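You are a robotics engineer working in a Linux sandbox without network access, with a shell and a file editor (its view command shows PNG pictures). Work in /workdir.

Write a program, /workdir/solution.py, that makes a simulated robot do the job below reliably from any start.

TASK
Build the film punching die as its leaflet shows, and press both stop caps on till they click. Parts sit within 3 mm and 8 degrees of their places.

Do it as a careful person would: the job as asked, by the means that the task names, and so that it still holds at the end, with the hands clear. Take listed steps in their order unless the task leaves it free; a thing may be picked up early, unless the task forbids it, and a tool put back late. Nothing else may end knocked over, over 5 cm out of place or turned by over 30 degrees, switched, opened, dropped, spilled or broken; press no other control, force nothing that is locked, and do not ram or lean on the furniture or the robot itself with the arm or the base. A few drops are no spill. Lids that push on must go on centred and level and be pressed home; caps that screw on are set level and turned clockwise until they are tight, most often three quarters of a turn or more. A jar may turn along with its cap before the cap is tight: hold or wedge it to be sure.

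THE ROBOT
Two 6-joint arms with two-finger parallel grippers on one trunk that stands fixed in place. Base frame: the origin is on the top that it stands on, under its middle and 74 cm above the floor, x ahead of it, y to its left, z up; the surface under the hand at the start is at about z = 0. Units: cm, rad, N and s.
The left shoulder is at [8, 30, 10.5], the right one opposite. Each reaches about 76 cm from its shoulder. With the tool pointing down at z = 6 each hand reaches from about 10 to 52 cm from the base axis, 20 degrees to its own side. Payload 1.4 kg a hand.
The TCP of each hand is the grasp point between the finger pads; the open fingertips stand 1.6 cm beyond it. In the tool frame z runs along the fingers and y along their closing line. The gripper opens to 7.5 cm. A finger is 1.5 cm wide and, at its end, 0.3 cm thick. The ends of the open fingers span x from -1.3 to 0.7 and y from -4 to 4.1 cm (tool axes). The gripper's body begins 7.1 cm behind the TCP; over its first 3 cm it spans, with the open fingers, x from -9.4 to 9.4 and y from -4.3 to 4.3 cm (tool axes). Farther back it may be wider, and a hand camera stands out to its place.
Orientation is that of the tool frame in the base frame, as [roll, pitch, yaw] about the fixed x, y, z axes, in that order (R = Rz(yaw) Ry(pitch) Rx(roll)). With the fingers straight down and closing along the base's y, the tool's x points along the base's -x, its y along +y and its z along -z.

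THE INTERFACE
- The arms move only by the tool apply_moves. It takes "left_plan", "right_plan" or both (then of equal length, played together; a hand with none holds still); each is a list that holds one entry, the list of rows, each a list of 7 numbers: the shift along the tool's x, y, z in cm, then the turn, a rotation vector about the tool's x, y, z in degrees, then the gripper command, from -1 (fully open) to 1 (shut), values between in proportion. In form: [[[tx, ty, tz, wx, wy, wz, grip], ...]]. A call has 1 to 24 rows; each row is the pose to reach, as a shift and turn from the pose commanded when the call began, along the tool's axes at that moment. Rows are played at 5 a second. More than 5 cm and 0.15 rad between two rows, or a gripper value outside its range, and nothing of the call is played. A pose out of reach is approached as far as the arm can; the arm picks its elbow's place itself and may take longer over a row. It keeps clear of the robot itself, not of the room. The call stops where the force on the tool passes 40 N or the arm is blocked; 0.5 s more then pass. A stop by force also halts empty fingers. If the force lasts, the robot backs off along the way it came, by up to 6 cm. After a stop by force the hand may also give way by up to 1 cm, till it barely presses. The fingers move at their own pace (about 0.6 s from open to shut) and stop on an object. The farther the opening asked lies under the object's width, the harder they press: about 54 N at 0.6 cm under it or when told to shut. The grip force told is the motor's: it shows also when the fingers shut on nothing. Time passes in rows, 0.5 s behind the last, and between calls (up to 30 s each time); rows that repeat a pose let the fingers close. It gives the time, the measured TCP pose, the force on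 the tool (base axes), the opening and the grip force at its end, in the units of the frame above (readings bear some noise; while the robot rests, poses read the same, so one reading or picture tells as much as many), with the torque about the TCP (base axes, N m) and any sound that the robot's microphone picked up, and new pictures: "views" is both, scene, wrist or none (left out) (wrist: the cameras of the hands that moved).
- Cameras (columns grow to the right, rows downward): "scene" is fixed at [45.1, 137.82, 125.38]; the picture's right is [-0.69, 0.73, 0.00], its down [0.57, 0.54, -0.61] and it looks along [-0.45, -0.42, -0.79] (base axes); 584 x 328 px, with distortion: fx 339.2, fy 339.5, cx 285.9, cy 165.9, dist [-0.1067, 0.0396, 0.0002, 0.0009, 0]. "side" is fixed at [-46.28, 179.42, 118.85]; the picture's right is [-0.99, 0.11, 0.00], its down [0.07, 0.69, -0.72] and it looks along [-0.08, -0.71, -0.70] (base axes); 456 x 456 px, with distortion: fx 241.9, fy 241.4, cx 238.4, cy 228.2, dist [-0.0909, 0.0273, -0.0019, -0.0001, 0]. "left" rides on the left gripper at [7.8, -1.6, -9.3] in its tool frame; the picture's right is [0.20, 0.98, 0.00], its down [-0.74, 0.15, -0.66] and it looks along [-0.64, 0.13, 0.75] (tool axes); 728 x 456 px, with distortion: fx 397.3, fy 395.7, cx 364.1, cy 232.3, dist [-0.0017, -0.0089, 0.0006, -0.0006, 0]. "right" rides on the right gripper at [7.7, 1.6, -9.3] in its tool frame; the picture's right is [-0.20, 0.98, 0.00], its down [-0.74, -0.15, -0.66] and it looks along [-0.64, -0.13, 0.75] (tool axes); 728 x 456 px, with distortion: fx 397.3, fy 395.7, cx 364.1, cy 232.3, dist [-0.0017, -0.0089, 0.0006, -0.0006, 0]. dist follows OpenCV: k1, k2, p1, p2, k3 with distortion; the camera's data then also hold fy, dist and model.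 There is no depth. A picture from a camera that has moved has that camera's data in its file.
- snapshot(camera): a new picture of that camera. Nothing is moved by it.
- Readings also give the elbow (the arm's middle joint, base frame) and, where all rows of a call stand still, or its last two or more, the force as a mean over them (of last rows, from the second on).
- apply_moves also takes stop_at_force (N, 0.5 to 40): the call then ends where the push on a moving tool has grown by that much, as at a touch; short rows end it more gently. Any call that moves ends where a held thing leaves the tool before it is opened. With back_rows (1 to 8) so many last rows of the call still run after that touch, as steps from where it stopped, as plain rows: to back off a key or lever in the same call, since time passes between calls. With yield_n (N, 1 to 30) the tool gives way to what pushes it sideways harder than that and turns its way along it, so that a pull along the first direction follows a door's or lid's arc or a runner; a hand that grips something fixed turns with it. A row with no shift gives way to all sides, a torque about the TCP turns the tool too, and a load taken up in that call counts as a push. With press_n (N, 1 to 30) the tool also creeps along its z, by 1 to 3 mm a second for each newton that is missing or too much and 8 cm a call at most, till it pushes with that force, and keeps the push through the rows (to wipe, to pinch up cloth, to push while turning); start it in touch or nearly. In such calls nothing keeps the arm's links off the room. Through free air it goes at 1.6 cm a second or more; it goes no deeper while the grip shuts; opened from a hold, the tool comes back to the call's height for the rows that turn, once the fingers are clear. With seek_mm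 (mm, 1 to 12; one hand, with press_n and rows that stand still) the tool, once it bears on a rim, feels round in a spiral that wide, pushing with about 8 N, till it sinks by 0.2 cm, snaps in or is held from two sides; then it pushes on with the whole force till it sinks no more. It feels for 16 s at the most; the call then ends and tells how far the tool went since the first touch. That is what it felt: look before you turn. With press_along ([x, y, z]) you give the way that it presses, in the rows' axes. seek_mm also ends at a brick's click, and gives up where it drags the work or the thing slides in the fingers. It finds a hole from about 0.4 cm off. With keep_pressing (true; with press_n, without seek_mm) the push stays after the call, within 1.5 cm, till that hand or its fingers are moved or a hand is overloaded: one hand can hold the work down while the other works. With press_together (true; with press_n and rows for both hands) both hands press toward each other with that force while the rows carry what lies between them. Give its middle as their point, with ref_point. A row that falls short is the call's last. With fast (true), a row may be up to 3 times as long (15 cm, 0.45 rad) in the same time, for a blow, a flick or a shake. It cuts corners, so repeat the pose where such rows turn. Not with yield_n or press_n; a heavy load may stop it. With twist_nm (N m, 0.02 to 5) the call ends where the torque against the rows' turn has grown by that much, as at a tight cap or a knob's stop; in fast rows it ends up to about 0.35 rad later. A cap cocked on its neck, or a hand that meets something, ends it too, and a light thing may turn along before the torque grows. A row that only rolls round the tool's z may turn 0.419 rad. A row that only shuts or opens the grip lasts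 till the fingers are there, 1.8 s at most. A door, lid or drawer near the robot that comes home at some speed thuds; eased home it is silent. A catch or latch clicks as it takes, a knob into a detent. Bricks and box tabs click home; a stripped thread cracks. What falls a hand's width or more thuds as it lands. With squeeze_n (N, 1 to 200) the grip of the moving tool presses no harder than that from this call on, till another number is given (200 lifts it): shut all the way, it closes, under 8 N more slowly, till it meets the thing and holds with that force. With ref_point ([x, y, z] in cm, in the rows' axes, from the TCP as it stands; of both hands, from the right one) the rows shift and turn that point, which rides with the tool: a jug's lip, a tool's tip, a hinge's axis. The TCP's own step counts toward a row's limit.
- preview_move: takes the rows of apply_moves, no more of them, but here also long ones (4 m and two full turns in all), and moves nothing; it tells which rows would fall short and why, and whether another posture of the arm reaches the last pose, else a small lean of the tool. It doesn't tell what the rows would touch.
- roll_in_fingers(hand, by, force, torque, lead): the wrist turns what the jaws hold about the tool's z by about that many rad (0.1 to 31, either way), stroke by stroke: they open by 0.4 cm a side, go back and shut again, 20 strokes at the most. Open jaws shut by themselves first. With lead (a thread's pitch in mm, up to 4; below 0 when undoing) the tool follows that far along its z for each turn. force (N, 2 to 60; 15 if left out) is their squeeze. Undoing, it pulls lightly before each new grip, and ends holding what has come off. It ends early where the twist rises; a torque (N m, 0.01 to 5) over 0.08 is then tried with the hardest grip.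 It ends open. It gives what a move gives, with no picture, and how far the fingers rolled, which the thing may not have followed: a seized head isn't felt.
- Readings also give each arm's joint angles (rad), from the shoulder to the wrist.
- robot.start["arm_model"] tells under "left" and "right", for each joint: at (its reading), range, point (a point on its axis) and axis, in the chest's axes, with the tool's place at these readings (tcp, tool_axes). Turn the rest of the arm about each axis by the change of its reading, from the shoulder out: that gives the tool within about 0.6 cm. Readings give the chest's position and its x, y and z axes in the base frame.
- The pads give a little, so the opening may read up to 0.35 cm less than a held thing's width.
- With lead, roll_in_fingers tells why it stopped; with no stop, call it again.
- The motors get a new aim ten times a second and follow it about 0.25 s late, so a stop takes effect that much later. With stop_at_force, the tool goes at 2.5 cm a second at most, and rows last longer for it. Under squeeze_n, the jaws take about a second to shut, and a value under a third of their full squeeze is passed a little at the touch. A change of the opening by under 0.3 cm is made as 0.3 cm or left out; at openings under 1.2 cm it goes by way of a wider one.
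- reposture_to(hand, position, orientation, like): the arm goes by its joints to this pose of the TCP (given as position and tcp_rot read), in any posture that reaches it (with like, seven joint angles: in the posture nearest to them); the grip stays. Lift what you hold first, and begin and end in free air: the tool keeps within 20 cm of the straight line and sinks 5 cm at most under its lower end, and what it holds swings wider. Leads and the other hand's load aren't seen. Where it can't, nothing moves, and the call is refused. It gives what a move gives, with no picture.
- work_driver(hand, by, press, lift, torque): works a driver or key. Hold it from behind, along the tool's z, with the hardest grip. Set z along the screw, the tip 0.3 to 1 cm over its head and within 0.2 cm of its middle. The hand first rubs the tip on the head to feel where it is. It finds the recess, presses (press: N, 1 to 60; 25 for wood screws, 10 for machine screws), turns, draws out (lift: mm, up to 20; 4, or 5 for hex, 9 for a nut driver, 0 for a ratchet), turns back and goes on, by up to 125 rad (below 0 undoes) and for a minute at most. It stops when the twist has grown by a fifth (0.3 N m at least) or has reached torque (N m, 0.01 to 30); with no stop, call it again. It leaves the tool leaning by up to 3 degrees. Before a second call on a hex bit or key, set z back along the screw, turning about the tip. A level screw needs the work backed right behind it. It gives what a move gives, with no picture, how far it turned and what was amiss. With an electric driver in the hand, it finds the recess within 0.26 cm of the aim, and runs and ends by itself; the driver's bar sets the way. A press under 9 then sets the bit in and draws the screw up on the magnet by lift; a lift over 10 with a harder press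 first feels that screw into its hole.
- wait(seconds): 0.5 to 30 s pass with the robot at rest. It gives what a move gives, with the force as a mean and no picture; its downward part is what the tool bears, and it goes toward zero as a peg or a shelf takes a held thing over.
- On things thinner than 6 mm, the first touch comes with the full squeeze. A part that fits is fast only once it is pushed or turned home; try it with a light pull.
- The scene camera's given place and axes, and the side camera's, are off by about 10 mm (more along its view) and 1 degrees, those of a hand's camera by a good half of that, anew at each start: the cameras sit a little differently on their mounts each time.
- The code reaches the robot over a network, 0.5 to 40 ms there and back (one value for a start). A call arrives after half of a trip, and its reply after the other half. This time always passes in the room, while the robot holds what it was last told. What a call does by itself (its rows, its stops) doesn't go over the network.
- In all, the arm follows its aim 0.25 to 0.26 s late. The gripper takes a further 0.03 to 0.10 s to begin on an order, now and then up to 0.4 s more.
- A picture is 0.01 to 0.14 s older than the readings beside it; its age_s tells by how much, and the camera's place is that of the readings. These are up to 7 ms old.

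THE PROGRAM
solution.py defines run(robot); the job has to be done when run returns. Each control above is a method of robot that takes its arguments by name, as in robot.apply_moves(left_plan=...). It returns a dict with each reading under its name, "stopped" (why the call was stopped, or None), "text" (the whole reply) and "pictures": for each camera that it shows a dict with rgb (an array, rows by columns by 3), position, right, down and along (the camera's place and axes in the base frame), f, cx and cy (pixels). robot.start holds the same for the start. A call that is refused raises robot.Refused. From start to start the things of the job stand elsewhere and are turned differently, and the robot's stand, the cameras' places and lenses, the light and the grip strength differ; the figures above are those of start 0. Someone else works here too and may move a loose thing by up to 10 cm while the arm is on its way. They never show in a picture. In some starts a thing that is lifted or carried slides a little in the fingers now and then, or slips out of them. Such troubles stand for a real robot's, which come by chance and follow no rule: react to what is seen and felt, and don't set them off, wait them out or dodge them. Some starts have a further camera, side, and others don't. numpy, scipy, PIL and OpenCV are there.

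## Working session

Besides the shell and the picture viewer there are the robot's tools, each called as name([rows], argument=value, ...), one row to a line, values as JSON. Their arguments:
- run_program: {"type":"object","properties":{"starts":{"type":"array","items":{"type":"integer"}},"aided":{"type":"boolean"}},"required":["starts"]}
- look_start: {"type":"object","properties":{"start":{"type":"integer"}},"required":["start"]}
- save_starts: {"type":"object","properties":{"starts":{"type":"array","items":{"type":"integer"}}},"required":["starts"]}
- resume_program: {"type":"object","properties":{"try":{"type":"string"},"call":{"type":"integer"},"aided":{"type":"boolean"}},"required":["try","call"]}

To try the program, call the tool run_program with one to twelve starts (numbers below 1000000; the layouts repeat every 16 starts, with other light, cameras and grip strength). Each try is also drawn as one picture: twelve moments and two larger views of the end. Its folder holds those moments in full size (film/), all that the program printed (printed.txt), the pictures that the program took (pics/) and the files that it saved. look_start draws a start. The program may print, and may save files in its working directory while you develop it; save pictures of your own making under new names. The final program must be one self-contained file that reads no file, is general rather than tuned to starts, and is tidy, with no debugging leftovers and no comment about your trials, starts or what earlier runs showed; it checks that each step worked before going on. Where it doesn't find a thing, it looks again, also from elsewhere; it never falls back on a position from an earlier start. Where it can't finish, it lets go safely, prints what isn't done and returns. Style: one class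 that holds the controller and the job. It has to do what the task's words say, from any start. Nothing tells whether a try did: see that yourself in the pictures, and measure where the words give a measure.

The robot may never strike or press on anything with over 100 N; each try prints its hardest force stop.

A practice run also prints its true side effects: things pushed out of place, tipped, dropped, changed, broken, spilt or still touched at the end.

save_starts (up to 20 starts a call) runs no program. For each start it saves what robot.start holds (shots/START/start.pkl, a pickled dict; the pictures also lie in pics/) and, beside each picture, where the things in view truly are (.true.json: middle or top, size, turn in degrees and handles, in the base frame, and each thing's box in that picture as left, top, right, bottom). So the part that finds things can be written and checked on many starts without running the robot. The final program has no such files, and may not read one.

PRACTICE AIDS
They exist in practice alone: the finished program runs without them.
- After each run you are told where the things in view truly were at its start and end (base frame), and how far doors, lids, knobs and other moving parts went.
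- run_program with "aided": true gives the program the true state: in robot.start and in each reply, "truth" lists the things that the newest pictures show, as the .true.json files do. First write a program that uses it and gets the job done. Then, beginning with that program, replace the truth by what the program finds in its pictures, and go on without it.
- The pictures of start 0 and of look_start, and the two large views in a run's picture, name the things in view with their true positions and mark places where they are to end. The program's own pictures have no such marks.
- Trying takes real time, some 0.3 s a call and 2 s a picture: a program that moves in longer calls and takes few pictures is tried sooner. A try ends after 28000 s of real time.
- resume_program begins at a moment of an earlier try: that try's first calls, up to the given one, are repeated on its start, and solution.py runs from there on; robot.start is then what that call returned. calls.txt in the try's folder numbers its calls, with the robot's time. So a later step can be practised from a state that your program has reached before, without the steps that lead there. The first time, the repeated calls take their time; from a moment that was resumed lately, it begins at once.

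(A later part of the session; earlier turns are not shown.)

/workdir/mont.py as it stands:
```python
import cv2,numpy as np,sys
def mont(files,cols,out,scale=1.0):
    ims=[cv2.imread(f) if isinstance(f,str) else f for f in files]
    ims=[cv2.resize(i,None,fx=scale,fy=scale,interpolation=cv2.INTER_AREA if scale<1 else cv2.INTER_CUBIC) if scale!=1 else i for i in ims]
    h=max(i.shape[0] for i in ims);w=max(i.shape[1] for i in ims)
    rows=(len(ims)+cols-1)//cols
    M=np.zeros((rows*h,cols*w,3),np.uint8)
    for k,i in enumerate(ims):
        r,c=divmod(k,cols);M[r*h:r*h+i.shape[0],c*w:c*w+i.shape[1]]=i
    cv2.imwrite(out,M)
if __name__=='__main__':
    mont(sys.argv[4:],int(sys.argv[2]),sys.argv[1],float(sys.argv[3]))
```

```bash
cd /workdir; cat crop.py; cat src/c_vision.py
```

```text
import sys,cv2,glob
from mont import mont
# crop.py run cols x0 y0 x1 y1 scale n...
d=glob.glob('/workdir/runs/'+sys.argv[1]+'*')[0];cols=int(sys.argv[2]);x0,y0,x1,y1=[2*int(v) for v in sys.argv[3:7]];sc=float(sys.argv[7]);ims=[]
for n in sys.argv[8:]:
    im=cv2.imread(f'{d}/ov/{int(n):04d}.jpg')
    if im is None:
        g=glob.glob(f"{d}/pics/{int(n):03d}_*.png")
        if not g: continue
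        im=cv2.resize(cv2.imread(g[0]),None,fx=2,fy=2,interpolation=2)
    im=im[y0:y1,x0:x1].copy();cv2.putText(im,n,(5,35),0,1.1,(0,255,255),2);ims.append(im)
mont(ims,cols,'/workdir/v/a.png',sc)


# ---------------------------------------------------------------- fitting edges

PEAKS = 4


def new_view(picture):
    """A picture without its lens distortion."""
    lens = np.array([(picture["f"], 0, picture["cx"]), (0, picture.get("fy", picture["f"]), picture["cy"]), (0, 0, 1)])
    maps = cv2.initUndistortRectifyMap(lens, np.array(picture.get("dist", np.zeros(5)), float), None, lens, picture["rgb"].shape[1::-1], cv2.CV_32FC1)
    axes = Rotation.from_matrix(np.array([picture["right"], picture["down"], picture["along"]]).T).as_matrix()
    return Bag(rgb=cv2.remap(picture["rgb"].astype(np.float32), *maps, cv2.INTER_CUBIC, borderMode=cv2.BORDER_REPLICATE), lens=lens,
               given=frame(axes, picture["position"]))


def project(view, camera, points):
    """Pixels of points, and whether they are in the picture."""
    local = (points - camera[:3, 3]) @ camera[:3, :3] @ view.lens.T
    pixels = local[..., :2] / np.maximum(local[..., 2:], 1e-3)
    return pixels, (local[..., 2] > 1) & (pixels > 4).all(-1) & (pixels < np.array(view.rgb.shape[1::-1]) - 5).all(-1)


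def sample(image, pixels, how=cv2.INTER_LINEAR):
    return cv2.remap(image, pixels.astype(np.float32), None, how, borderMode=cv2.BORDER_REPLICATE)


def in_sight(view, camera, points, blockers, owners=()):
    """Which points a camera sees past the blockers and past the shapes that the points belong to."""
    seen = project(view, camera, points)[1]
    for shapes, margin in ((blockers, 0.06), (owners, -0.02)):
        for shape, pose in shapes:
            seen[seen] = ~hidden(shape, pose, camera[:3, 3], points[seen], margin)
    return seen


def edge_profiles(view, camera, movers, blockers, origin, reach):
    """For each edge sample in sight: how a twist about origin shifts it across its edge, and the
    places and strengths of the picture's clearest edges along that line."""
    points, ways = [], []
    for shape, pose in movers:
        local = edge_samples(shape, carry(inv(pose), camera[:3, 3]))
        points.append(carry(pose, local[0]))
        ways.append(local[1] @ pose[:3, :3].T)
    points, ways = np.vstack(points), np.vstack(ways)
    seen = in_sight(view, camera, points, blockers, movers)
    points, ways = points[seen], ways[seen]
    steps = np.arange(-2 * reach - 4, 2 * reach + 5) * 0.5
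    if not len(points):
        return np.zeros((0, 6)), np.zeros((0, PEAKS)), np.zeros((0, PEAKS))
    pixels = project(view, camera, points)[0]
    slopes = np.stack([(project(view, camera, points + 0.01 * axis)[0] - pixels) / 0.01 for axis in np.eye(3)], -1)
    along = unit((slopes @ ways[:, :, None])[..., 0])
    across = np.c_[-along[:, 1], along[:, 0]]
    pull = (across[:, None] @ slopes)[:, 0]
    jacobian = np.c_[pull @ origin[:3, :3], np.cross(points - origin[:3, 3], pull) @ origin[:3, :3]]
    colour = sum(sample(view.rgb, (pixels + k * along)[:, None] + steps[:, None] * across[:, None], cv2.INTER_CUBIC) for k in (-1, 0, 1)) / 3
    slope = norm(colour[:, 4:] - colour[:, :-4] + colour[:, 3:-1] - colour[:, 1:-3]) / 3
    before, here, after = slope[:, :-2], slope[:, 1:-1], slope[:, 2:]
    contrast = here / (0.02 * norm(colour[:, 3:-3]) + 2.5)
    strength = np.where((here >= before) & (here > after), np.clip(np.log(contrast + 1e-3) / 2 + 0.25, 0, 1), 0)
    place = steps[3:-3] + 0.25 * np.clip((before - after) / np.minimum(before - 2 * here + after, -1e-6), -1, 1)
    best = np.argsort(-strength, 1)[:, :PEAKS]
    return jacobian, np.take_along_axis(place, best, 1), np.take_along_axis(strength, best, 1)


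def fit(sights, origin, spread, seed=0):
    """Moves shapes together till their edges lie on those of the pictures.

    sights are (view, camera pose, movers, blockers), the last two lists of (shape, pose); spread is how far
    the movers may be off (six standard deviations about origin). Gives the move, the twist x that it
    is, its information matrix, the count of edge samples and the share of them that found an edge.
    """
    random = np.random.default_rng(seed)
    prior = np.diag(1 / np.square(spread))
    x = np.zeros(6)

    def measure(reach):
        move = origin @ untwist(x) @ inv(origin)
        rows = [edge_profiles(view, camera, [(shape, move @ pose) for shape, pose in movers], blockers, move @ origin, reach)
                for view, camera, movers, blockers in sights]
        return [np.vstack(part) for part in zip(*rows)]

    def settle(starts, widths):
        """Runs all starts downhill at once on the edges found, and gives the best."""
        pairs = (jacobian[:, :, None] * jacobian[:, None]).reshape(-1, 36)
        for width in widths:
            miss = place - (starts @ jacobian.T)[..., None]
            match = strength * np.exp(-0.5 * np.square(miss / width))
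            weight = match / (match.sum(-1, keepdims=True) + 0.15) / max(0.5, width) ** 2
            info = (weight.sum(-1) @ pairs).reshape(-1, 6, 6)
            slope = (weight * miss).sum(-1) @ jacobian - (x + starts) @ prior
            starts = starts + np.linalg.solve(info + prior, slope[..., None])[..., 0]
        match = np.sqrt(strength) * np.exp(-0.5 * np.square((place - (starts @ jacobian.T)[..., None]) / 0.7))
        best = (match.max(-1).sum(-1) - 0.5 * np.square((x + starts) / spread).sum(-1)).argmax()
        return starts[best], info[best], np.minimum(1.4 * match[best].max(-1), 1).mean()

    failed = Bag(move=np.eye(4), x=np.zeros(6), info=np.zeros((6, 6)), count=0, share=0.0)
    jacobian = measure(2)[0]
    if len(jacobian) < 12:
        return failed
    scale = np.clip(np.sqrt(np.mean(np.square(jacobian * spread).sum(1))), 1, 25)
    for scale in (scale, max(1, scale / 3), 0):
        jacobian, place, strength = measure(int(2.5 * scale) + 4)
        if len(jacobian) < 12:
            return failed
        starts = np.zeros((60 if scale else 1, 6))
        if scale:
            cover = inv(prior + jacobian.T @ jacobian / (len(jacobian) * (1.5 * scale) ** 2))
            starts[1:] = random.standard_normal((len(starts) - 1, 6)) @ np.linalg.cholesky(cover).T
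        step, info, share = settle(starts, np.geomspace(max(1.0, 0.45 * scale), 0.7, 7))
        x = x + step
    return Bag(move=origin @ untwist(x) @ inv(origin), x=x, info=info, count=len(place), share=share)


# ---------------------------------------------------------------- finding things by their colour

COLOURS = ("bench", "pale", "dark", "yellow", "red", "other")


def bench_colour(views):
    logs = np.log(np.concatenate([cv2.blur(view.rgb, (3, 3))[:200:4, ::4].reshape(-1, 3) for view in views]).clip(0) + 8)
    blue = (logs[:, 2] - logs[:, 0] > 0.25) & (logs[:, 2] - logs[:, 1] > 0.05)
    return np.median(logs[blue] if blue.any() else logs, 0)


def colour_labels(view, bench, blockers):
    """For each pixel 1 + its index in COLOURS, or 0 where the blockers (in the camera's frame) hide it."""
    logs = np.log(np.maximum(cv2.GaussianBlur(view.rgb, (0, 0), 0.8), 0) + 8) - bench.astype(np.float32)
    red, green, blue = np.moveaxis(logs, -1, 0)
    warm, light = red - blue, logs.mean(-1)
    plain = (np.abs(warm) < 0.1) & (np.abs(light) < 0.6)
    light -= np.median(light[plain]) if plain.mean() > 0.05 else 0
    labels = np.select([red - green > 0.9, (warm > 1.1) & (green - blue > 0.55), (light < -1.1) | (light < -0.33) & (warm > 0.12),
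                        (warm > 0.25) & (red - green > 0.08), (warm < 0.25) & (green - blue < 0.14)], [5, 4, 3, 2, 1], 6).astype(np.uint8)
    rows, columns = np.mgrid[0:labels.shape[0]:4, 0:labels.shape[1]:4] + 1.5
    rays = 13 * np.c_[columns.ravel(), rows.ravel(), np.ones(rows.size)] @ inv(view.lens).T
    mask = np.any([hidden(shape, pose, np.zeros(3), 1.3 * rays) for shape, pose in blockers], 0).reshape(rows.shape).astype(np.uint8)
    labels[cv2.resize(cv2.dilate(mask, None), labels.shape[::-1], interpolation=cv2.INTER_NEAREST) > 0] = 0
    return labels


def new_grid(low, high, cell):
    return Bag(low=np.array(low, float), cell=cell, size=tuple(int(n) for n in np.subtract(high, low) / cell))


def from_above(view, camera, image, grid, z):
    """An image of a view laid onto a grid at height z (rows along y, columns along x)."""
    back = inv(camera)
    plane = np.array([(grid.cell, 0, grid.low[0]), (0, grid.cell, grid.low[1]), (0, 0, z), (0, 0, 1)])
    warp = view.lens @ back[:3] @ plane
    out = cv2.warpPerspective(image, warp, grid.size, flags=cv2.INTER_LINEAR | cv2.WARP_INVERSE_MAP)
    depth = warp[2, 0] * np.arange(grid.size[0]) + warp[2, 1] * np.arange(grid.size[1])[:, None] + warp[2, 2]
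    out[(depth < 1) | (depth > 60)] = 0
    return out


def colour_map(sights, colour, grid, z, glare=0.0):
    """From 1, where all views that see a cell show this colour, to -1; 0 where none sees it.
    Glare makes any colour pale, so pale may be given a part of a vote."""
    worth = np.zeros((len(COLOURS) + 1, 2), np.float32)
    worth[1:, 1], worth[COLOURS.index("pale") + 1, 0], worth[COLOURS.index(colour) + 1, 0] = 1, glare, 1
    total = sum(from_above(view, camera, worth[view.labels], grid, z) for view, camera in sights)
    return (2 * total[..., 0] - total[..., 1]) / np.maximum(total[..., 1], 1)


def find_outline(chart, grid, outline, turns, most=4, least=0.9):
    """Where an outline covers a patch of a colour map and no more: (score up to 2, x, y, yaw), best first."""
    radius = norm(outline).max()
    half = int((radius + 1) / grid.cell) + 1
    rim = cv2.getStructuringElement(cv2.MORPH_ELLIPSE, (2 * max(2, int(0.5 / grid.cell)) + 1,) * 2)
    span = np.pi / 2 if turns == 4 else np.pi
    yaws = np.linspace(0, span, int(span * min(radius / 0.2, 10)), endpoint=False) if turns else [0.0]
    best, angle = np.full(chart.shape, -2, np.float32), np.zeros(chart.shape)
    for yaw in yaws:
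        inside = np.zeros((2 * half + 1,) * 2, np.uint8)
        corners = outline @ flat(0, 0, yaw)[:2, :2].T / grid.cell
        corners -= 0.4 * unit(corners)
        cv2.fillConvexPoly(inside, np.rint((corners + half) * 16).astype(np.int32), 1, shift=4)
        ring = cv2.dilate(inside, rim) - inside
        score = cv2.filter2D(chart, -1, inside / inside.sum() - ring / ring.sum(), borderType=cv2.BORDER_CONSTANT)
        angle[score > best] = yaw
        best = np.maximum(best, score)
    found = []
    while len(found) < most and best.max() > least:
        row, column = np.unravel_index(best.argmax(), best.shape)
        found.append((best[row, column], *(grid.low + grid.cell * np.array([column, row])), angle[row, column]))
        cv2.circle(best, (int(column), int(row)), int(0.8 * radius / grid.cell) + 2, -2, -1)
    return found


def news_in(view, old):
    """Two layers: how much each pixel both stands out from what is round it and differs from an older view
    from the same station, and whether both views see past the hand there."""
    plane, size = np.eye(4)[:, [0, 1, 3]], view.labels.shape[::-1]
    warp = old.lens @ inv(old.camera)[:3] @ plane @ inv(view.lens @ inv(view.camera)[:3] @ plane)
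    now, then = (np.log(np.maximum(cv2.GaussianBlur(v.rgb, (0, 0), 1.0), 0) + 8) for v in (view, old))
    then = cv2.warpPerspective(then, warp, size, flags=cv2.INTER_LINEAR | cv2.WARP_INVERSE_MAP, borderMode=cv2.BORDER_REPLICATE)
    valid = (view.labels > 0) & (cv2.warpPerspective(old.labels, warp, size, flags=cv2.INTER_NEAREST | cv2.WARP_INVERSE_MAP) > 0)
    then += np.median((now - then)[valid], 0)
    new = np.maximum(now - cv2.dilate(then, np.ones((5, 5))), cv2.erode(then, np.ones((5, 5))) - now).max(-1)
    odd = np.abs(now - cv2.medianBlur((40 * now).astype(np.uint8), 41) / 40).max(-1)
    return np.dstack([np.clip(10 * np.minimum(new, odd) - 0.7, 0, 1) * valid, valid]).astype(np.float32)


def paint(grid, image, outline, pose, value):
    corners = carry(pose, np.c_[outline, np.zeros(len(outline))])[:, :2]
    cv2.fillConvexPoly(image, np.rint((corners - grid.low) / grid.cell).astype(np.int32), value)
```

```bash
cd /workdir; python3 crop.py 033_start232 2 0 0 728 456 0.5 461 464 468 475 487 501
```

```text
(no output)
```

View /workdir/v/a.png

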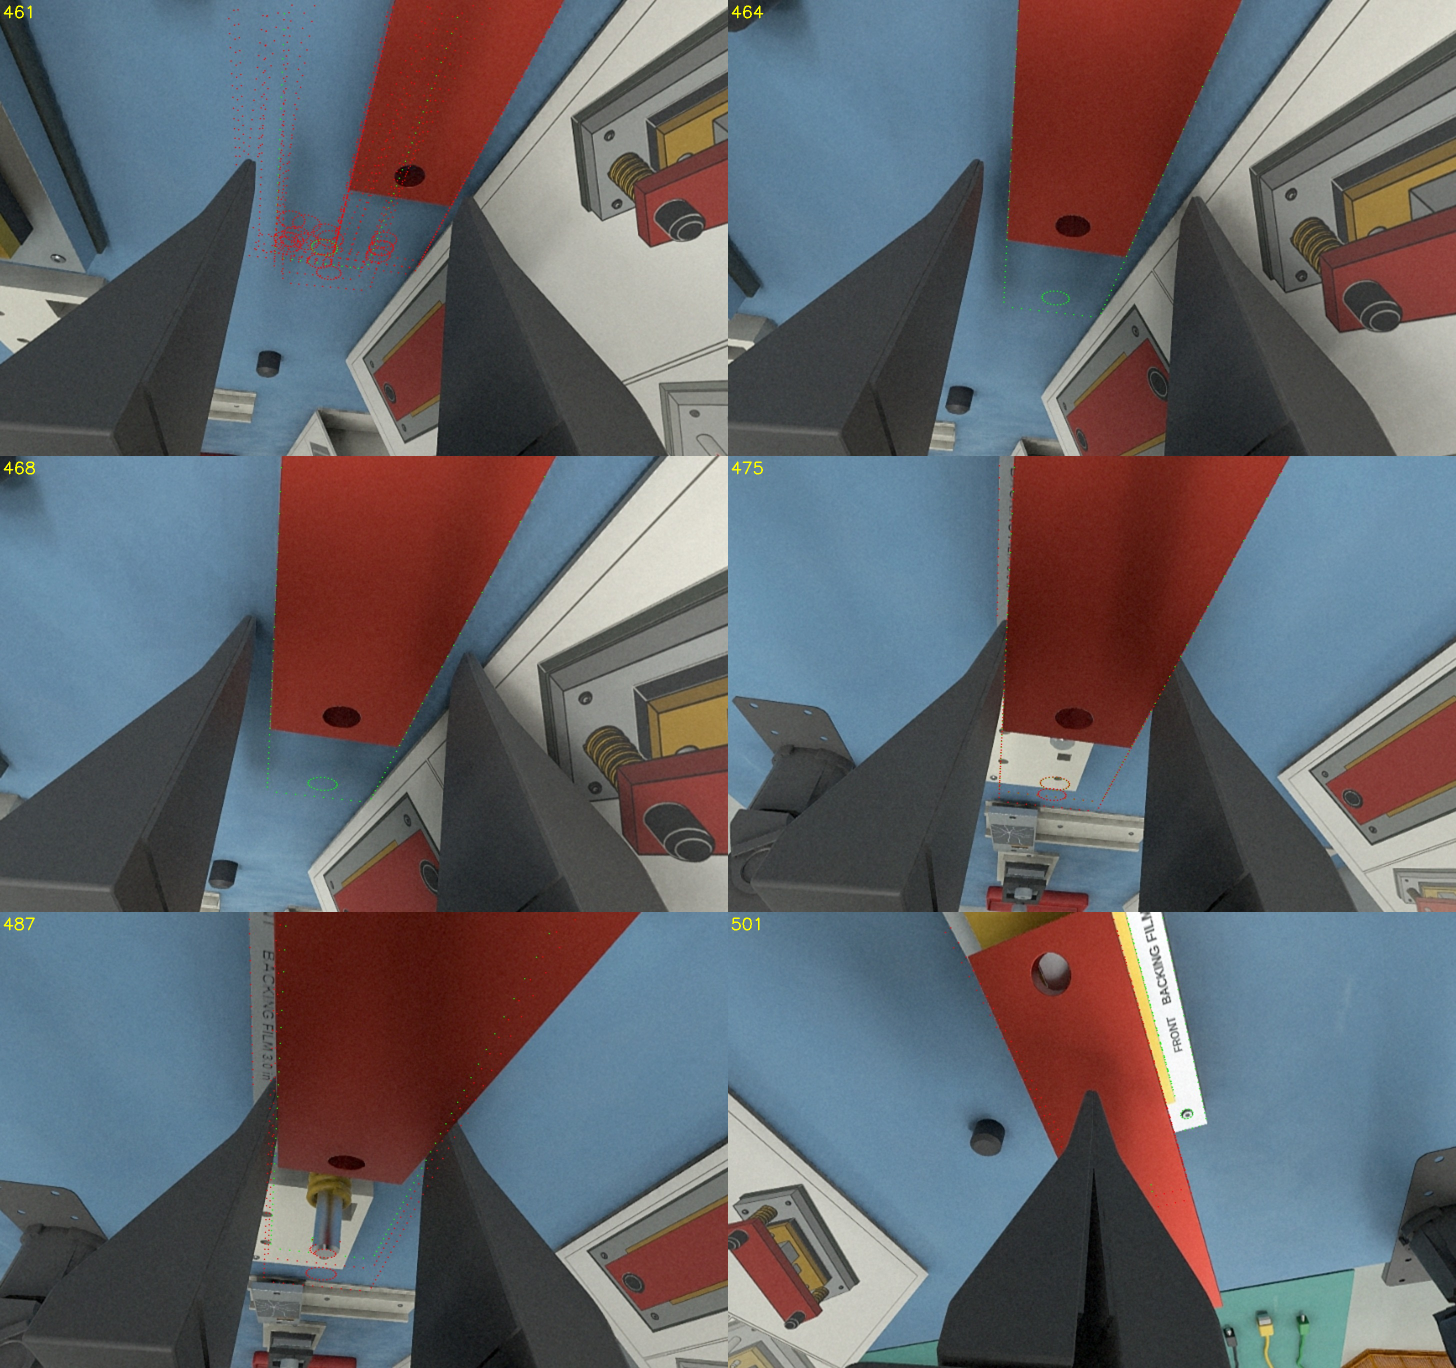

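```bash
cd /workdir; cat > t32.py <<'E'
import re,glob,sys,collections,numpy as np
# best share per picture for plates, by phase
out=collections.defaultdict(list)
for f in sorted(glob.glob('runs/03[0-9]_*/log.txt')+glob.glob('runs/02[5-9]_*/log.txt')):
    step=None;phase=None;best={}
    for l in open(f):
        m=re.match(r'\[(\d+)\] +(.*)',l)
        if not m: continue
        n,t=int(m[1]),m[2]
        if t.startswith('STEP'): step=' '.join(t.split()[2:4]);phase='pick'
        if t.startswith('PLAN'): phase='pick'
        if t.startswith('PICKED'): phase='hold'
        if t.startswith('TAMP'): phase='tamp'
        m=re.match(r'fit (.* plate) \(.*\) ([\d.]+)/(\d+)',t)
        if m and m[1]==step:
            k=(step,phase,n);s=(float(m[2]),int(m[3]))
            best[k]=max(best.get(k,(0,0)),s)
        if t.startswith('HEIGHT'):
            for k in list(best):
                if k[2]==n: best[(k[0],'seat' if phase!='tamp' else 'tamp',n)]=best.pop(k)
    for (st,ph,n),s in best.items(): out[st,ph].append((s,f.split('/')[1],n))
for k in sorted(out):
    v=sorted(out[k]);a=np.array([x[0][0] for x in v])
    print(k,len(v),'pct',np.percentile(a,[1,5,25,50]).round(2));print('    ',[(x[0],x[1][:3]+x[1][9:],x[2]) for x in v[:9]])
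E
python3 t32.py; grep -n "^\[50[19]\]" runs/033_start232/log.txt | cut -c1-120
```

```text
('die plate', 'hold') 270 pct [0.81 0.82 0.89 0.92]
     [((0.79, 176), '0273', 179), ((0.79, 179), '031211', 133), ((0.8, 175), '0283', 181), ((0.81, 138), '032212', 223), ((0.81, 175), '0283', 186), ((0.81, 175), '0283', 193), ((0.81, 176), '0273', 184), ((0.81, 180), '0282', 313), ((0.82, 144), '031222', 148)]
('die plate', 'pick') 168 pct [0.56 0.78 0.86 0.9 ]
     [((0.15, 171), '032212', 147), ((0.16, 140), '033235', 115), ((0.76, 180), '030211', 339), ((0.77, 174), '0273', 171), ((0.77, 178), '031211', 125), ((0.77, 186), '033227', 112), ((0.78, 180), '030211', 336), ((0.78, 180), '031211', 121), ((0.78, 182), '033227', 116)]
('die plate', 'seat') 46 pct [0.8  0.82 0.88 0.91]
     [((0.79, 138), '031222', 153), ((0.81, 136), '032212', 226), ((0.82, 139), '033233', 136), ((0.83, 136), '030212', 181), ((0.83, 140), '033231', 154), ((0.84, 139), '030213', 158), ((0.86, 128), '031223', 188), ((0.86, 129), '032223', 157), ((0.87, 143), '031221', 205)]
('die plate', 'tamp') 10 pct [0.81 0.82 0.92 0.94]
     [((0.81, 135), '033227', 157), ((0.83, 134), '033227', 152), ((0.92, 143), '032216', 168), ((0.93, 141), '032212', 241), ((0.94, 144), '032216', 174), ((0.94, 145), '032212', 234), ((0.95, 134), '032214', 179), ((0.96, 134), '032214', 186), ((0.96, 141), '032209', 188)]
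('guide plate', 'hold') 316 pct [0.87 0.9  0.94 0.95]
     [((0.86, 146), '031211', 256), ((0.86, 171), '033237', 214), ((0.87, 146), '031211', 230), ((0.87, 152), '033237', 229), ((0.88, 133), '031211', 261), ((0.88, 134), '031211', 259), ((0.88, 146), '031211', 252), ((0.88, 146), '033235', 196), ((0.89, 136), '030211', 396)]
('guide plate', 'pick') 212 pct [0.46 0.91 0.94 0.97]
     [((0.21, 160), '031222', 194), ((0.28, 184), '033231', 163), ((0.41, 155), '0282', 414), ((0.88, 176), '031219', 194), ((0.9, 185), '031218', 183), ((0.91, 166), '031219', 190), ((0.91, 168), '031219', 162), ((0.91, 169), '033232', 186), ((0.91, 173), '030210', 164)]
('guide plate', 'seat') 46 pct [0.94 0.95 0.96 0.97]
     [((0.93, 139), '030212', 282), ((0.95, 137), '033233', 210), ((0.95, 141), '033231', 238), ((0.95, 142), '032212', 340), ((0.95, 145), '031222', 328), ((0.95, 145), '033228', 277), ((0.95, 148), '0273', 270), ((0.96, 125), '031221', 268), ((0.96, 132), '031211', 264)]
('guide plate', 'tamp') 8 pct [0.93 0.93 0.96 0.97]
     [((0.93, 145), '032212', 355), ((0.94, 151), '032212', 348), ((0.96, 129), '032214', 229), ((0.97, 124), '032214', 234), ((0.97, 161), '032216', 276), ((0.98, 154), '032209', 249), ((0.98, 162), '032216', 282), ((0.99, 151), '032209', 244)]
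('top plate', 'hold') 295 pct [0.58 0.91 0.98 0.99]
     [((0.42, 96), '033232', 491), ((0.44, 102), '033232', 487), ((0.55, 98), '033232', 483), ((0.58, 100), '033232', 479), ((0.64, 104), '033232', 475), ((0.87, 99), '030212', 610), ((0.87, 105), '033237', 526), ((0.88, 102), '033235', 510), ((0.88, 106), '033237', 522)]
('top plate', 'pick') 123 pct [0.59 0.98 1.   1.  ]
     [((0.55, 98), '033232', 464), ((0.58, 100), '033232', 468), ((0.61, 107), '033232', 461), ((0.98, 99), '032212', 624), ((0.98, 100), '033225', 486), ((0.98, 101), '030211', 740), ((0.98, 101), '031211', 554), ((0.98, 102), '030211', 744), ((0.98, 102), '031211', 557)]
('top plate', 'seat') 40 pct [0.37 0.86 0.98 0.99]
     [((0.32, 81), '030211', 785), ((0.46, 66), '033232', 494), ((0.88, 86), '030214', 533), ((0.91, 77), '031230', 623), ((0.93, 73), '031218', 474), ((0.95, 71), '030213', 466), ((0.95, 89), '031220', 475), ((0.96, 76), '031222', 617), ((0.96, 88), '030212', 622)]
('top plate', 'tamp') 15 pct [0.66 0.72 0.93 0.97]
     [((0.65, 80), '033232', 509), ((0.75, 67), '033232', 501), ((0.87, 81), '032216', 616), ((0.93, 78), '032216', 633), ((0.93, 82), '032216', 623), ((0.95, 117), '032212', 660), ((0.95, 119), '032212', 653), ((0.97, 57), '031230', 635), ((0.97, 79), '032209', 548)]
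496:[501]    fit guide plate (-0.07 -0.04 -0.10|-0.0 0.4 -0.0) 0.97/110
497:[501]    fit top plate (-0.00 0.04 -0.09|0.7 -0.1 -0.4) 0.75/67
498:[501]    fit top plate (-0.00 0.03 -0.14|0.9 0.6 -0.3) 0.74/68
499:[501] HEIGHT top plate -0.09 TRUE [27.5, 5.3, 8.5] yaw -90.0 tilt 14
501:[509]    fit guide plate (-0.21 -0.08 -0.03|-0.4 0.3 -0.1) 0.99/91
502:[509]    fit top plate (0.01 -0.07 -0.91|2.0 -0.1 0.1) 0.65/80
503:[509]    fit top plate (-0.02 0.06 -0.63|-0.2 0.3 0.2) 0.37/70
504:[509] HEIGHT top plate -0.91 TRUE [35.6, 1.7, 0.6] yaw -92.0 tilt 0
```

```bash
cd /workdir; ls runs/033_start232/pics | awk -F_ '$1>575' | tr '\n' ' '; cat rp.py; cat src/b_shapes.py | sed -n 95,293p
```

```text
1005_right.json 1005_right.png 1009_left.json 1009_left.png 1011_left.json 1011_left.png 1013_left.json 1013_left.png 1016_left.json 1016_left.png 1018_left.json 1018_left.png 1020_left.json 1020_left.png 1022_right.json 1022_right.png 1024_right.json 1024_right.png 1026_right.json 1026_right.png 1029_right.json 1029_right.png 1031_right.json 1031_right.png 1033_right.json 1033_right.png 1039_left.json 1039_left.png 1046_right.json 1046_right.png 1053_right.json 1053_right.png 1056_right.json 1056_right.png 1061_right.json 1061_right.png 576_right.json 576_right.png 585_right.json 585_right.png 591_right.json 591_right.png 595_right.json 595_right.png 599_right.json 599_right.png 604_right.json 604_right.png 607_right.json 607_right.png 611_right.json 611_right.png 613_right.json 613_right.png 617_right.json 617_right.png 619_right.json 619_right.png 622_right.json 622_right.png 627_left.json 627_left.png 631_left.json 631_left.png 633_left.json 633_left.png 637_right.json 637_right.png 643_left.json 643_left.png 652_left.json 652_left.png 655_left.json 655_left.png 666_left.json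 666_left.png 668_left.json 668_left.png 670_left.json 670_left.png 674_left.json 674_left.png 676_left.json 676_left.png 678_left.json 678_left.png 680_right.json 680_right.png 682_right.json 682_right.png 684_right.json 684_right.png 687_right.json 687_right.png 689_right.json 689_right.png 691_right.json 691_right.png 696_left.json 696_left.png 704_right.json 704_right.png 711_right.json 711_right.png 713_right.json 713_right.png 721_right.json 721_right.png 729_left.json 729_left.png 732_left.json 732_left.png 734_left.json 734_left.png 737_left.json 737_left.png 739_left.json 739_left.png 741_left.json 741_left.png 744_right.json 744_right.png 746_right.json 746_right.png 748_right.json 748_right.png 751_right.json 751_right.png 753_right.json 753_right.png 755_right.json 755_right.png 761_left.json 761_left.png 771_left.json 771_left.png 774_left.json 774_left.png 789_left.json 789_left.png 791_left.json 791_left.png 793_left.json 793_left.png 797_left.json 797_left.png 799_left.json 799_left.png 801_left.json 801_left.png 804_right.json 804_right.png 806_right.json 806_right.png 808_right.json 808_right.png 811_right.json 811_right.png 813_right.json 813_right.png 815_right.json 815_right.png 819_right.json 819_right.png 826_left.json 826_left.png 834_left.json 834_left.png 837_left.json 837_left.png 846_left.json 846_left.png 853_left.json 853_left.png 857_left.json 857_left.png 861_left.json 861_left.png 865_left.json 865_left.png 872_left.json 872_left.png 880_left.json 880_left.png 884_left.json 884_left.png 888_left.json 888_left.png 890_left.json 890_left.png 896_left.json 896_left.png 900_left.json 900_left.png 904_left.json 904_left.png 906_left.json 906_left.png 908_left.json 908_left.png 914_left.json 914_left.png 920_left.json 920_left.png 924_left.json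 924_left.png 926_left.json 926_left.png 934_left.json 934_left.png 940_left.json 940_left.png 946_left.json 946_left.png 948_left.json 948_left.png 954_left.json 954_left.png 958_left.json 958_left.png 962_left.json 962_left.png 964_left.json 964_left.png 970_left.json 970_left.png 974_left.json 974_left.png 985_left.json 985_left.png 988_right.json 988_right.png 991_right.json 991_right.png 993_right.json 993_right.png 998_right.json 998_right.png """replay a run from a checkpoint up to a call; gives the builder and the last view"""
import sys,pickle,glob; from lib import *; import lib
from rec import *
np.set_printoptions(precision=2,suppress=True,linewidth=200)
OFF=[0,-30,-10,-30,-40,0,-20,-40,-40,-40,-10,-30,-10,-30,-40,-30]
class Stop(BaseException): pass
def until(d,step,method,count=1,mod=lib):
    n,B=pickle.load(open(f'{d}/ck_{step}.pkl','rb'))
    for t in B.things: t.kind=KINDS[t.name]
    R=Replay(d)
    for _ in range(n): next(R.it)
    R.n=n;B.robot=R;got=[]
    g=getattr(B,method)
    def w(*a,**k):
        got.append(a)
        if len(got)>=count: raise Stop()
        return g(*a,**k)
    setattr(B,method,w)
    try: B.install(*STEPS[step])
    except Stop: pass
    delattr(B,method)
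    return B,got[-1]
def truth_at(d,n):
    for i,c in enumerate(calls(d)):
        if i==n: return c[2].get('truth')
def plate_shape(thick):
    shape = new_shape()
    add_block(shape, oblong(0, 0, 12.0, 5.6), 0, thick, 0.4, 0.8)
    for x in (-DOWEL_Y, DOWEL_Y):
        add_ring(shape, x, 0, 0.43, thick)
    add_outline(shape, oblong(*WINDOW_AT, 2.56, 2.18), thick)
    add_outline(shape, oblong(*SQUARE_AT, 1.06, 1.06), thick, 0.2)
    add_ring(shape, *PILOT_AT, 0.32, thick, 12)
    return shape


def top_plate_shape():
    shape = new_shape()
    add_block(shape, oblong(0, 0, 18.4, 4.8), 0, 1.2, 0.45, 0.9)
    for x in (-PILLAR_Y, PILLAR_Y):
        add_ring(shape, x, 0, 0.64, 1.2, 24)
    return shape


def dowel_shape():
    shape = new_shape()
    add_rod(shape, 0, 0, 0.4, 0.12, 3.88)
    for radius, z in ((0.28, 4.0), (0.4, 3.88), (0.4, 0.12)):
        add_ring(shape, 0, 0, radius, z)
    return shape


def block_punch_shape(length, width, pose=np.eye(4)):
    """Its sides mirror what is round them, so it is mostly the upper faces that count."""
    shape = new_shape()
    for inset, low, high in ((0.02, SHANK, PUNCH_TALL), (0.48, 0, SHANK)):
        corners = carry(pose, [(x, y, z) for x, y in oblong(0, 0, length - inset, width - inset) for z in (low, high)])
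        low, high = corners.min(0), corners.max(0)
        add_block(shape, oblong(*(low + high)[:2] / 2, *(high - low)[:2]), low[2], high[2], 0.1, 0.3 if inset > 0.1 else 0.6)
    return shape


def pilot_shape(gap=0.5):
    shape = new_shape()
    add_rod(shape, 0, 0, 0.65, SHANK, PUNCH_TALL - 0.12, gap)
    add_rod(shape, 0, 0, 0.28, 0, SHANK, gap)
    add_ring(shape, 0, 0, 0.53, PUNCH_TALL, 24)
    add_ring(shape, 0, 0, 0.65, PUNCH_TALL - 0.12, 32)
    add_ring(shape, 0, 0, 0.28, 0, 12)
    if gap < 0.5:
        add_ring(shape, 0, 0, 0.65, SHANK, 32)
    return shape


def spring_shape():
    shape = new_shape()
    add_rod(shape, 0, 0, 1.05, 0.2, 3.5)
    add_ring(shape, 0, 0, 0.68, 3.6)
    add_ring(shape, 0, 0, 1.07, 3.5, 24)
    add_ring(shape, 0, 0, 1.05, 0.2, 24)
    return shape


def cap_shape():
    shape = new_shape()
    add_rod(shape, 0, 0, 1.0, 0, 1.47)
    add_prism(shape, circle(0, 0, 0.7), 1.47, 1.8)
    add_ring(shape, 0, 0, 0.7, 1.8, 12)
    add_ring(shape, 0, 0, 0.99, 1.47, 24)
    add_ring(shape, 0, 0, 0.99, 0, 32)
    add_ring(shape, 0, 0, 0.61, 0, 24)
    return shape


# Where the fingertips are seen to end, and where they touch.
TIP, TOUCH = 1.6, 2.0
# Cuts through a finger: height over its tip, front x, back x, thickness.
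FINGER = np.array([(0.0, 0.7, -0.8, 0.174), (2.674, 0.728, -3.1, 0.638), (6.0, 0.763, -6.2, 2.012), (8.7, 0.8, -9.4, 3.1)])


def hand_shape(opening):
    """The gripper as something that hides things from its own camera, in the tool frame."""
    shape = new_shape()
    for side in (-1, 1):
        for cuts in (FINGER[:2], FINGER[1:]):
            add_solid(shape, np.array([(x, side * (opening / 2 + y), TIP - h) for h, front, back, thick in cuts
                                       for x in (front, back) for y in (-0.1, thick)]))
    add_prism(shape, oblong(-4.2, 0, 10.6, 14), -10, -6.1)
    return shape


def finger_outline(opening):
    """The edges of the fingers that stand out against the background."""
    shape = new_shape()
    for side in (-1, 1):
        pad = side * opening / 2
        outer = [(front, pad + side * thick, TIP - h) for h, front, _, thick in FINGER]
        add_line(shape, outer[0], outer[1], 0.15)
        add_line(shape, outer[1], outer[2], 0.25)
        add_line(shape, (0.7, pad, TIP + 0.018), (0.7, pad + side * 0.2, TIP + 0.018))
        if opening > 5:
            add_line(shape, (-1.134, pad, TIP - 0.3), (-3.839, pad + side * 0.017, TIP - 4))
            add_line(shape, (0.6, pad - side * 0.1, TIP), (-0.5, pad - side * 0.1, TIP), 0.2)
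    return shape


def edge_samples(shape, eye):
    points, ways, eye = [shape.points], [shape.ways], carry(inv(shape.rod_frame), eye)
    for x, y, radius, heights in shape.rods:
        toward = eye[:2] - (x, y)
        spread = np.arccos(min(1.0, radius / norm(toward)))
        for angle in np.arctan2(toward[1], toward[0]) + np.array([-spread, spread]):
            foot = np.array([x + radius * np.cos(angle), y + radius * np.sin(angle), 0])
            points.append(carry(shape.rod_frame, foot + heights[:, None] * UP))
            ways.append(np.tile(shape.rod_frame[:3, 2], (len(heights), 1)))
    return np.vstack(points), np.vstack(ways)


def hidden(shape, pose, eye, points, margin=0.06):
    """Which of the points a shape, grown by a margin, hides from the eye."""
    back = inv(pose)
    eye, rays = carry(back, eye), (points - eye) @ pose[:3, :3]
    out = np.zeros(len(points), bool)
    for planes in shape.solids:
        slope = rays @ planes[:, :3].T
        cross = -(planes[:, :3] @ eye + planes[:, 3] - margin) / np.where(np.abs(slope) < 1e-9, 1e-9, slope)
        enter = np.where(slope <= -1e-9, cross, 0).max(1)
        leave = np.where(slope > -1e-9, cross, 1).min(1)
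        out |= np.maximum(enter, 0) < np.minimum(leave, 1)
    return out


def gap_to(shape, pose, points):
    """How far the points lie outside a shape. Heights are known best, so a gap over it counts fourfold."""
    local = carry(inv(pose), points)
    weights = [1 + 3 * (planes[:, :3] @ pose[2, :3] > 0.9) for planes in shape.solids]
    return np.min([((local @ planes[:, :3].T + planes[:, 3]) * weight).max(-1) for planes, weight in zip(shape.solids, weights)], 0)


def hand_points(opening):
    """Points on the fingers and on the underside of the gripper and its camera, in the tool frame."""
    points = [(x, y, -7.1) for x in np.linspace(-9.4, 1.5, 8) for y in np.linspace(-4.3, 4.3, 6)]
    points += [(x, y, z) for x, z in ((3, -8), (4.6, -8), (6.2, -8), (7.8, -7.8), (9.6, -9.0)) for y in np.linspace(-3, 3, 5)]
    for h in (TIP - TOUCH, 0, 0.5, 1.1, 1.8, 2.7, 3.6, 4.5, 5.5, 6.5):
        back, thick = -0.8 - 1.32 * max(h, 0), np.interp(h, FINGER[:, 0], FINGER[:, 3])
        points += [(x, side * (opening / 2 + y), TIP - h) for x in np.linspace(back, 0.7, 3 + int(1.3 * h)) for y in (-0.1, thick) for side in (-1, 1)]
    return np.array(points)


# Points round and under each of the wrist's joints, with room to spare.
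WRIST = np.vstack([np.c_[circle(0, 0, 7.5, 10), np.full(10, -3.5)], np.c_[circle(0, 0, 3, 6), np.full(6, -6)]])


def kind(part, shape, colour, top, outline, turns):
    """What a thing looks like from above: its colour, the height and outline of its top, and in how
    many turns it looks alike (0: round)."""
    tall = max(top, shape.corners[:, 2].max())
    return Bag(part=part, shape=shape, colour=colour, top=top, tall=tall, outline=outline, turns=turns, own=np.eye(4), then=None)


BLOCKS = {"square punch": (1.5, 1.5), "window punch": (3.0, 2.6)}
KINDS = {name: kind(name, *looks) for name, *looks in (
    ("base", base_shape(), "pale", BASE_TOP, oblong(0, 0, 8.4, 19.2), 2),
    ("rack", rack_shape(), "pale", RACK_TOP, oblong(0, 0, 8.8, 13.2), 1),
    ("dowel", dowel_shape(), "pale", 4.0, circle(0, 0, 0.4), 0),
    ("die plate", plate_shape(1.0), "dark", 1.0, oblong(0, 0, 12, 5.6), 1),
    ("guide plate", plate_shape(0.8), "yellow", 0.8, oblong(0, 0, 12, 5.6), 1),
    ("pilot punch", pilot_shape(), "pale", PUNCH_TALL, circle(0, 0, 0.65), 0),
    ("square punch", block_punch_shape(1.5, 1.5), "pale", PUNCH_TALL, oblong(0, 0, 1.5, 1.5), 4),
    ("window punch", block_punch_shape(3.0, 2.6), "pale", PUNCH_TALL, oblong(0, 0, 3.0, 2.6), 2),
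    ("spring", spring_shape(), "yellow", 3.7, circle(0, 0, 1.05), 0),
    ("top plate", top_plate_shape(), "red", 1.2, oblong(0, 0, 18.4, 4.8), 2),
    ("cap", cap_shape(), "dark", 1.6, circle(0, 0, 1.0), 0))}


def fallen(part, quarters, yaw, turns, then):
    """A small part that has been yawed and then tipped over about y by quarter turns. One quarter turn
    back makes it the kind named by then. The part's own frame lies at the pose own."""
    upright = KINDS[part]
    width = np.ptp(upright.outline @ flat(0, 0, yaw)[:2, :2].T, axis=0)
    turn = frame((0, quarters * np.pi / 2, 0)) @ flat(0, 0, yaw)
    if quarters == 1:
        own, outline = shift(-upright.tall / 2, 0, width[0] / 2) @ turn, oblong(0, 0, upright.tall, width[1])
        top = width[0] * (1 if upright.turns else 0.7)
    else:
        own, outline, top = shift(z=upright.tall) @ turn, oblong(0, 0, *width) if turns else upright.outline, upright.tall
    shape = block_punch_shape(*BLOCKS[part], own) if part in BLOCKS else moved(pilot_shape(0.15) if part == "pilot punch" else upright.shape, own)
    out = kind(part, shape, upright.colour, top, outline, turns)
    out.own, out.then = own, then
    return out


KINDS.update({f"{how} {part}": fallen(part, *rest) for how, part, *rest in (
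    ("lying", "dowel", 1, 0, 2, "dowel"),
    ("lying", "spring", 1, 0, 2, "spring"),
    ("lying", "cap", 1, 0, 1, "cap"),
    ("lying", "pilot punch", 1, 0, 1, "pilot punch"),
    ("lying", "square punch", 1, 0, 1, "square punch"),
    ("lying", "window punch", 1, np.pi / 2, 1, "window punch"),
    ("edgewise", "window punch", 1, 0, 1, "window punch"),
    ("upturned", "cap", 2, 0, 0, "lying cap"),
    ("upturned", "pilot punch", 2, 0, 0, "lying pilot punch"),
    ("upturned", "square punch", 2, 0, 4, "lying square punch"),
    ("upturned", "window punch", 2, np.pi / 2, 2, "lying window punch"))})
```

```bash
cd /workdir; cat rec.py; grep -h -c IDENTIFIED runs/*/log.txt | paste -sd+ | bc; grep -l IDENTIFIED runs/*/log.txt | while read f; do echo -n "$(dirname $f | cut -c6-):$(grep -c IDENTIFIED $f) "; done; python3 - <<'E'
import cv2,sys
sys.path.insert(0,'/workdir')
from mont import mont
d='/workdir/runs/033_start232/pics/'
ims=[]
for n in('643_left','704_right','761_left','1046_right'):
    im=cv2.imread(d+n+'.png');cv2.putText(im,n,(5,25),0,.8,(0,255,255),2);ims.append(im)
mont(ims,2,'/workdir/v/a.png',1)
E
```

```text
"""recorder and replayer of robot calls"""
import pickle,time,numpy as np
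class Recorder:
    def __init__(s,robot,path='calls.pkl'):
        s._r=robot;s.start=robot.start;s.Refused=robot.Refused;s.f=open(path,'wb');pickle.dump(robot.start,s.f);s.n=0;s.last={};s.time=0
    def __getattr__(s,name):
        def call(**k):
            try: r=getattr(s._r,name)(**k)
            except s.Refused as e: r=e
            s.n+=1;pickle.dump((name,k,r if isinstance(r,dict) else str(r)),s.f);s.f.flush()
            if not isinstance(r,dict): raise r
            s.last=r;s.time=r.get('time_s',s.time)
            return r
        return call
class End(BaseException): pass
def calls(d):
    f=open(d+'/calls.pkl','rb');yield pickle.load(f)
    while True:
        try: yield pickle.load(f)
        except EOFError: return
class Replay:
    class Refused(Exception): pass
    def __init__(s,d,strict=False): s.it=calls(d);s.start=next(s.it);s.n=0;s.strict=strict
    def __getattr__(s,name):
        def call(**k):
            while True:
                c=next(s.it,None);s.n+=1
                if c is None: raise End('end of record')
                if c[0]==name: break
                if c[0]=='preview_move': continue
                raise End(f'call {s.n}: {name} asked, {c[0]} recorded')
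            if isinstance(c[2],str): raise s.Refused(c[2])
            return c[2]
        return call
028_start0:5 028_start1:6 028_start2:5 028_start3:4 030_start208:5 030_start209:1 031_start217:4 031_start218:1 031_start219:1 031_start221:1 031_start230:3 033_start232:11 bash: bc: command not found
```

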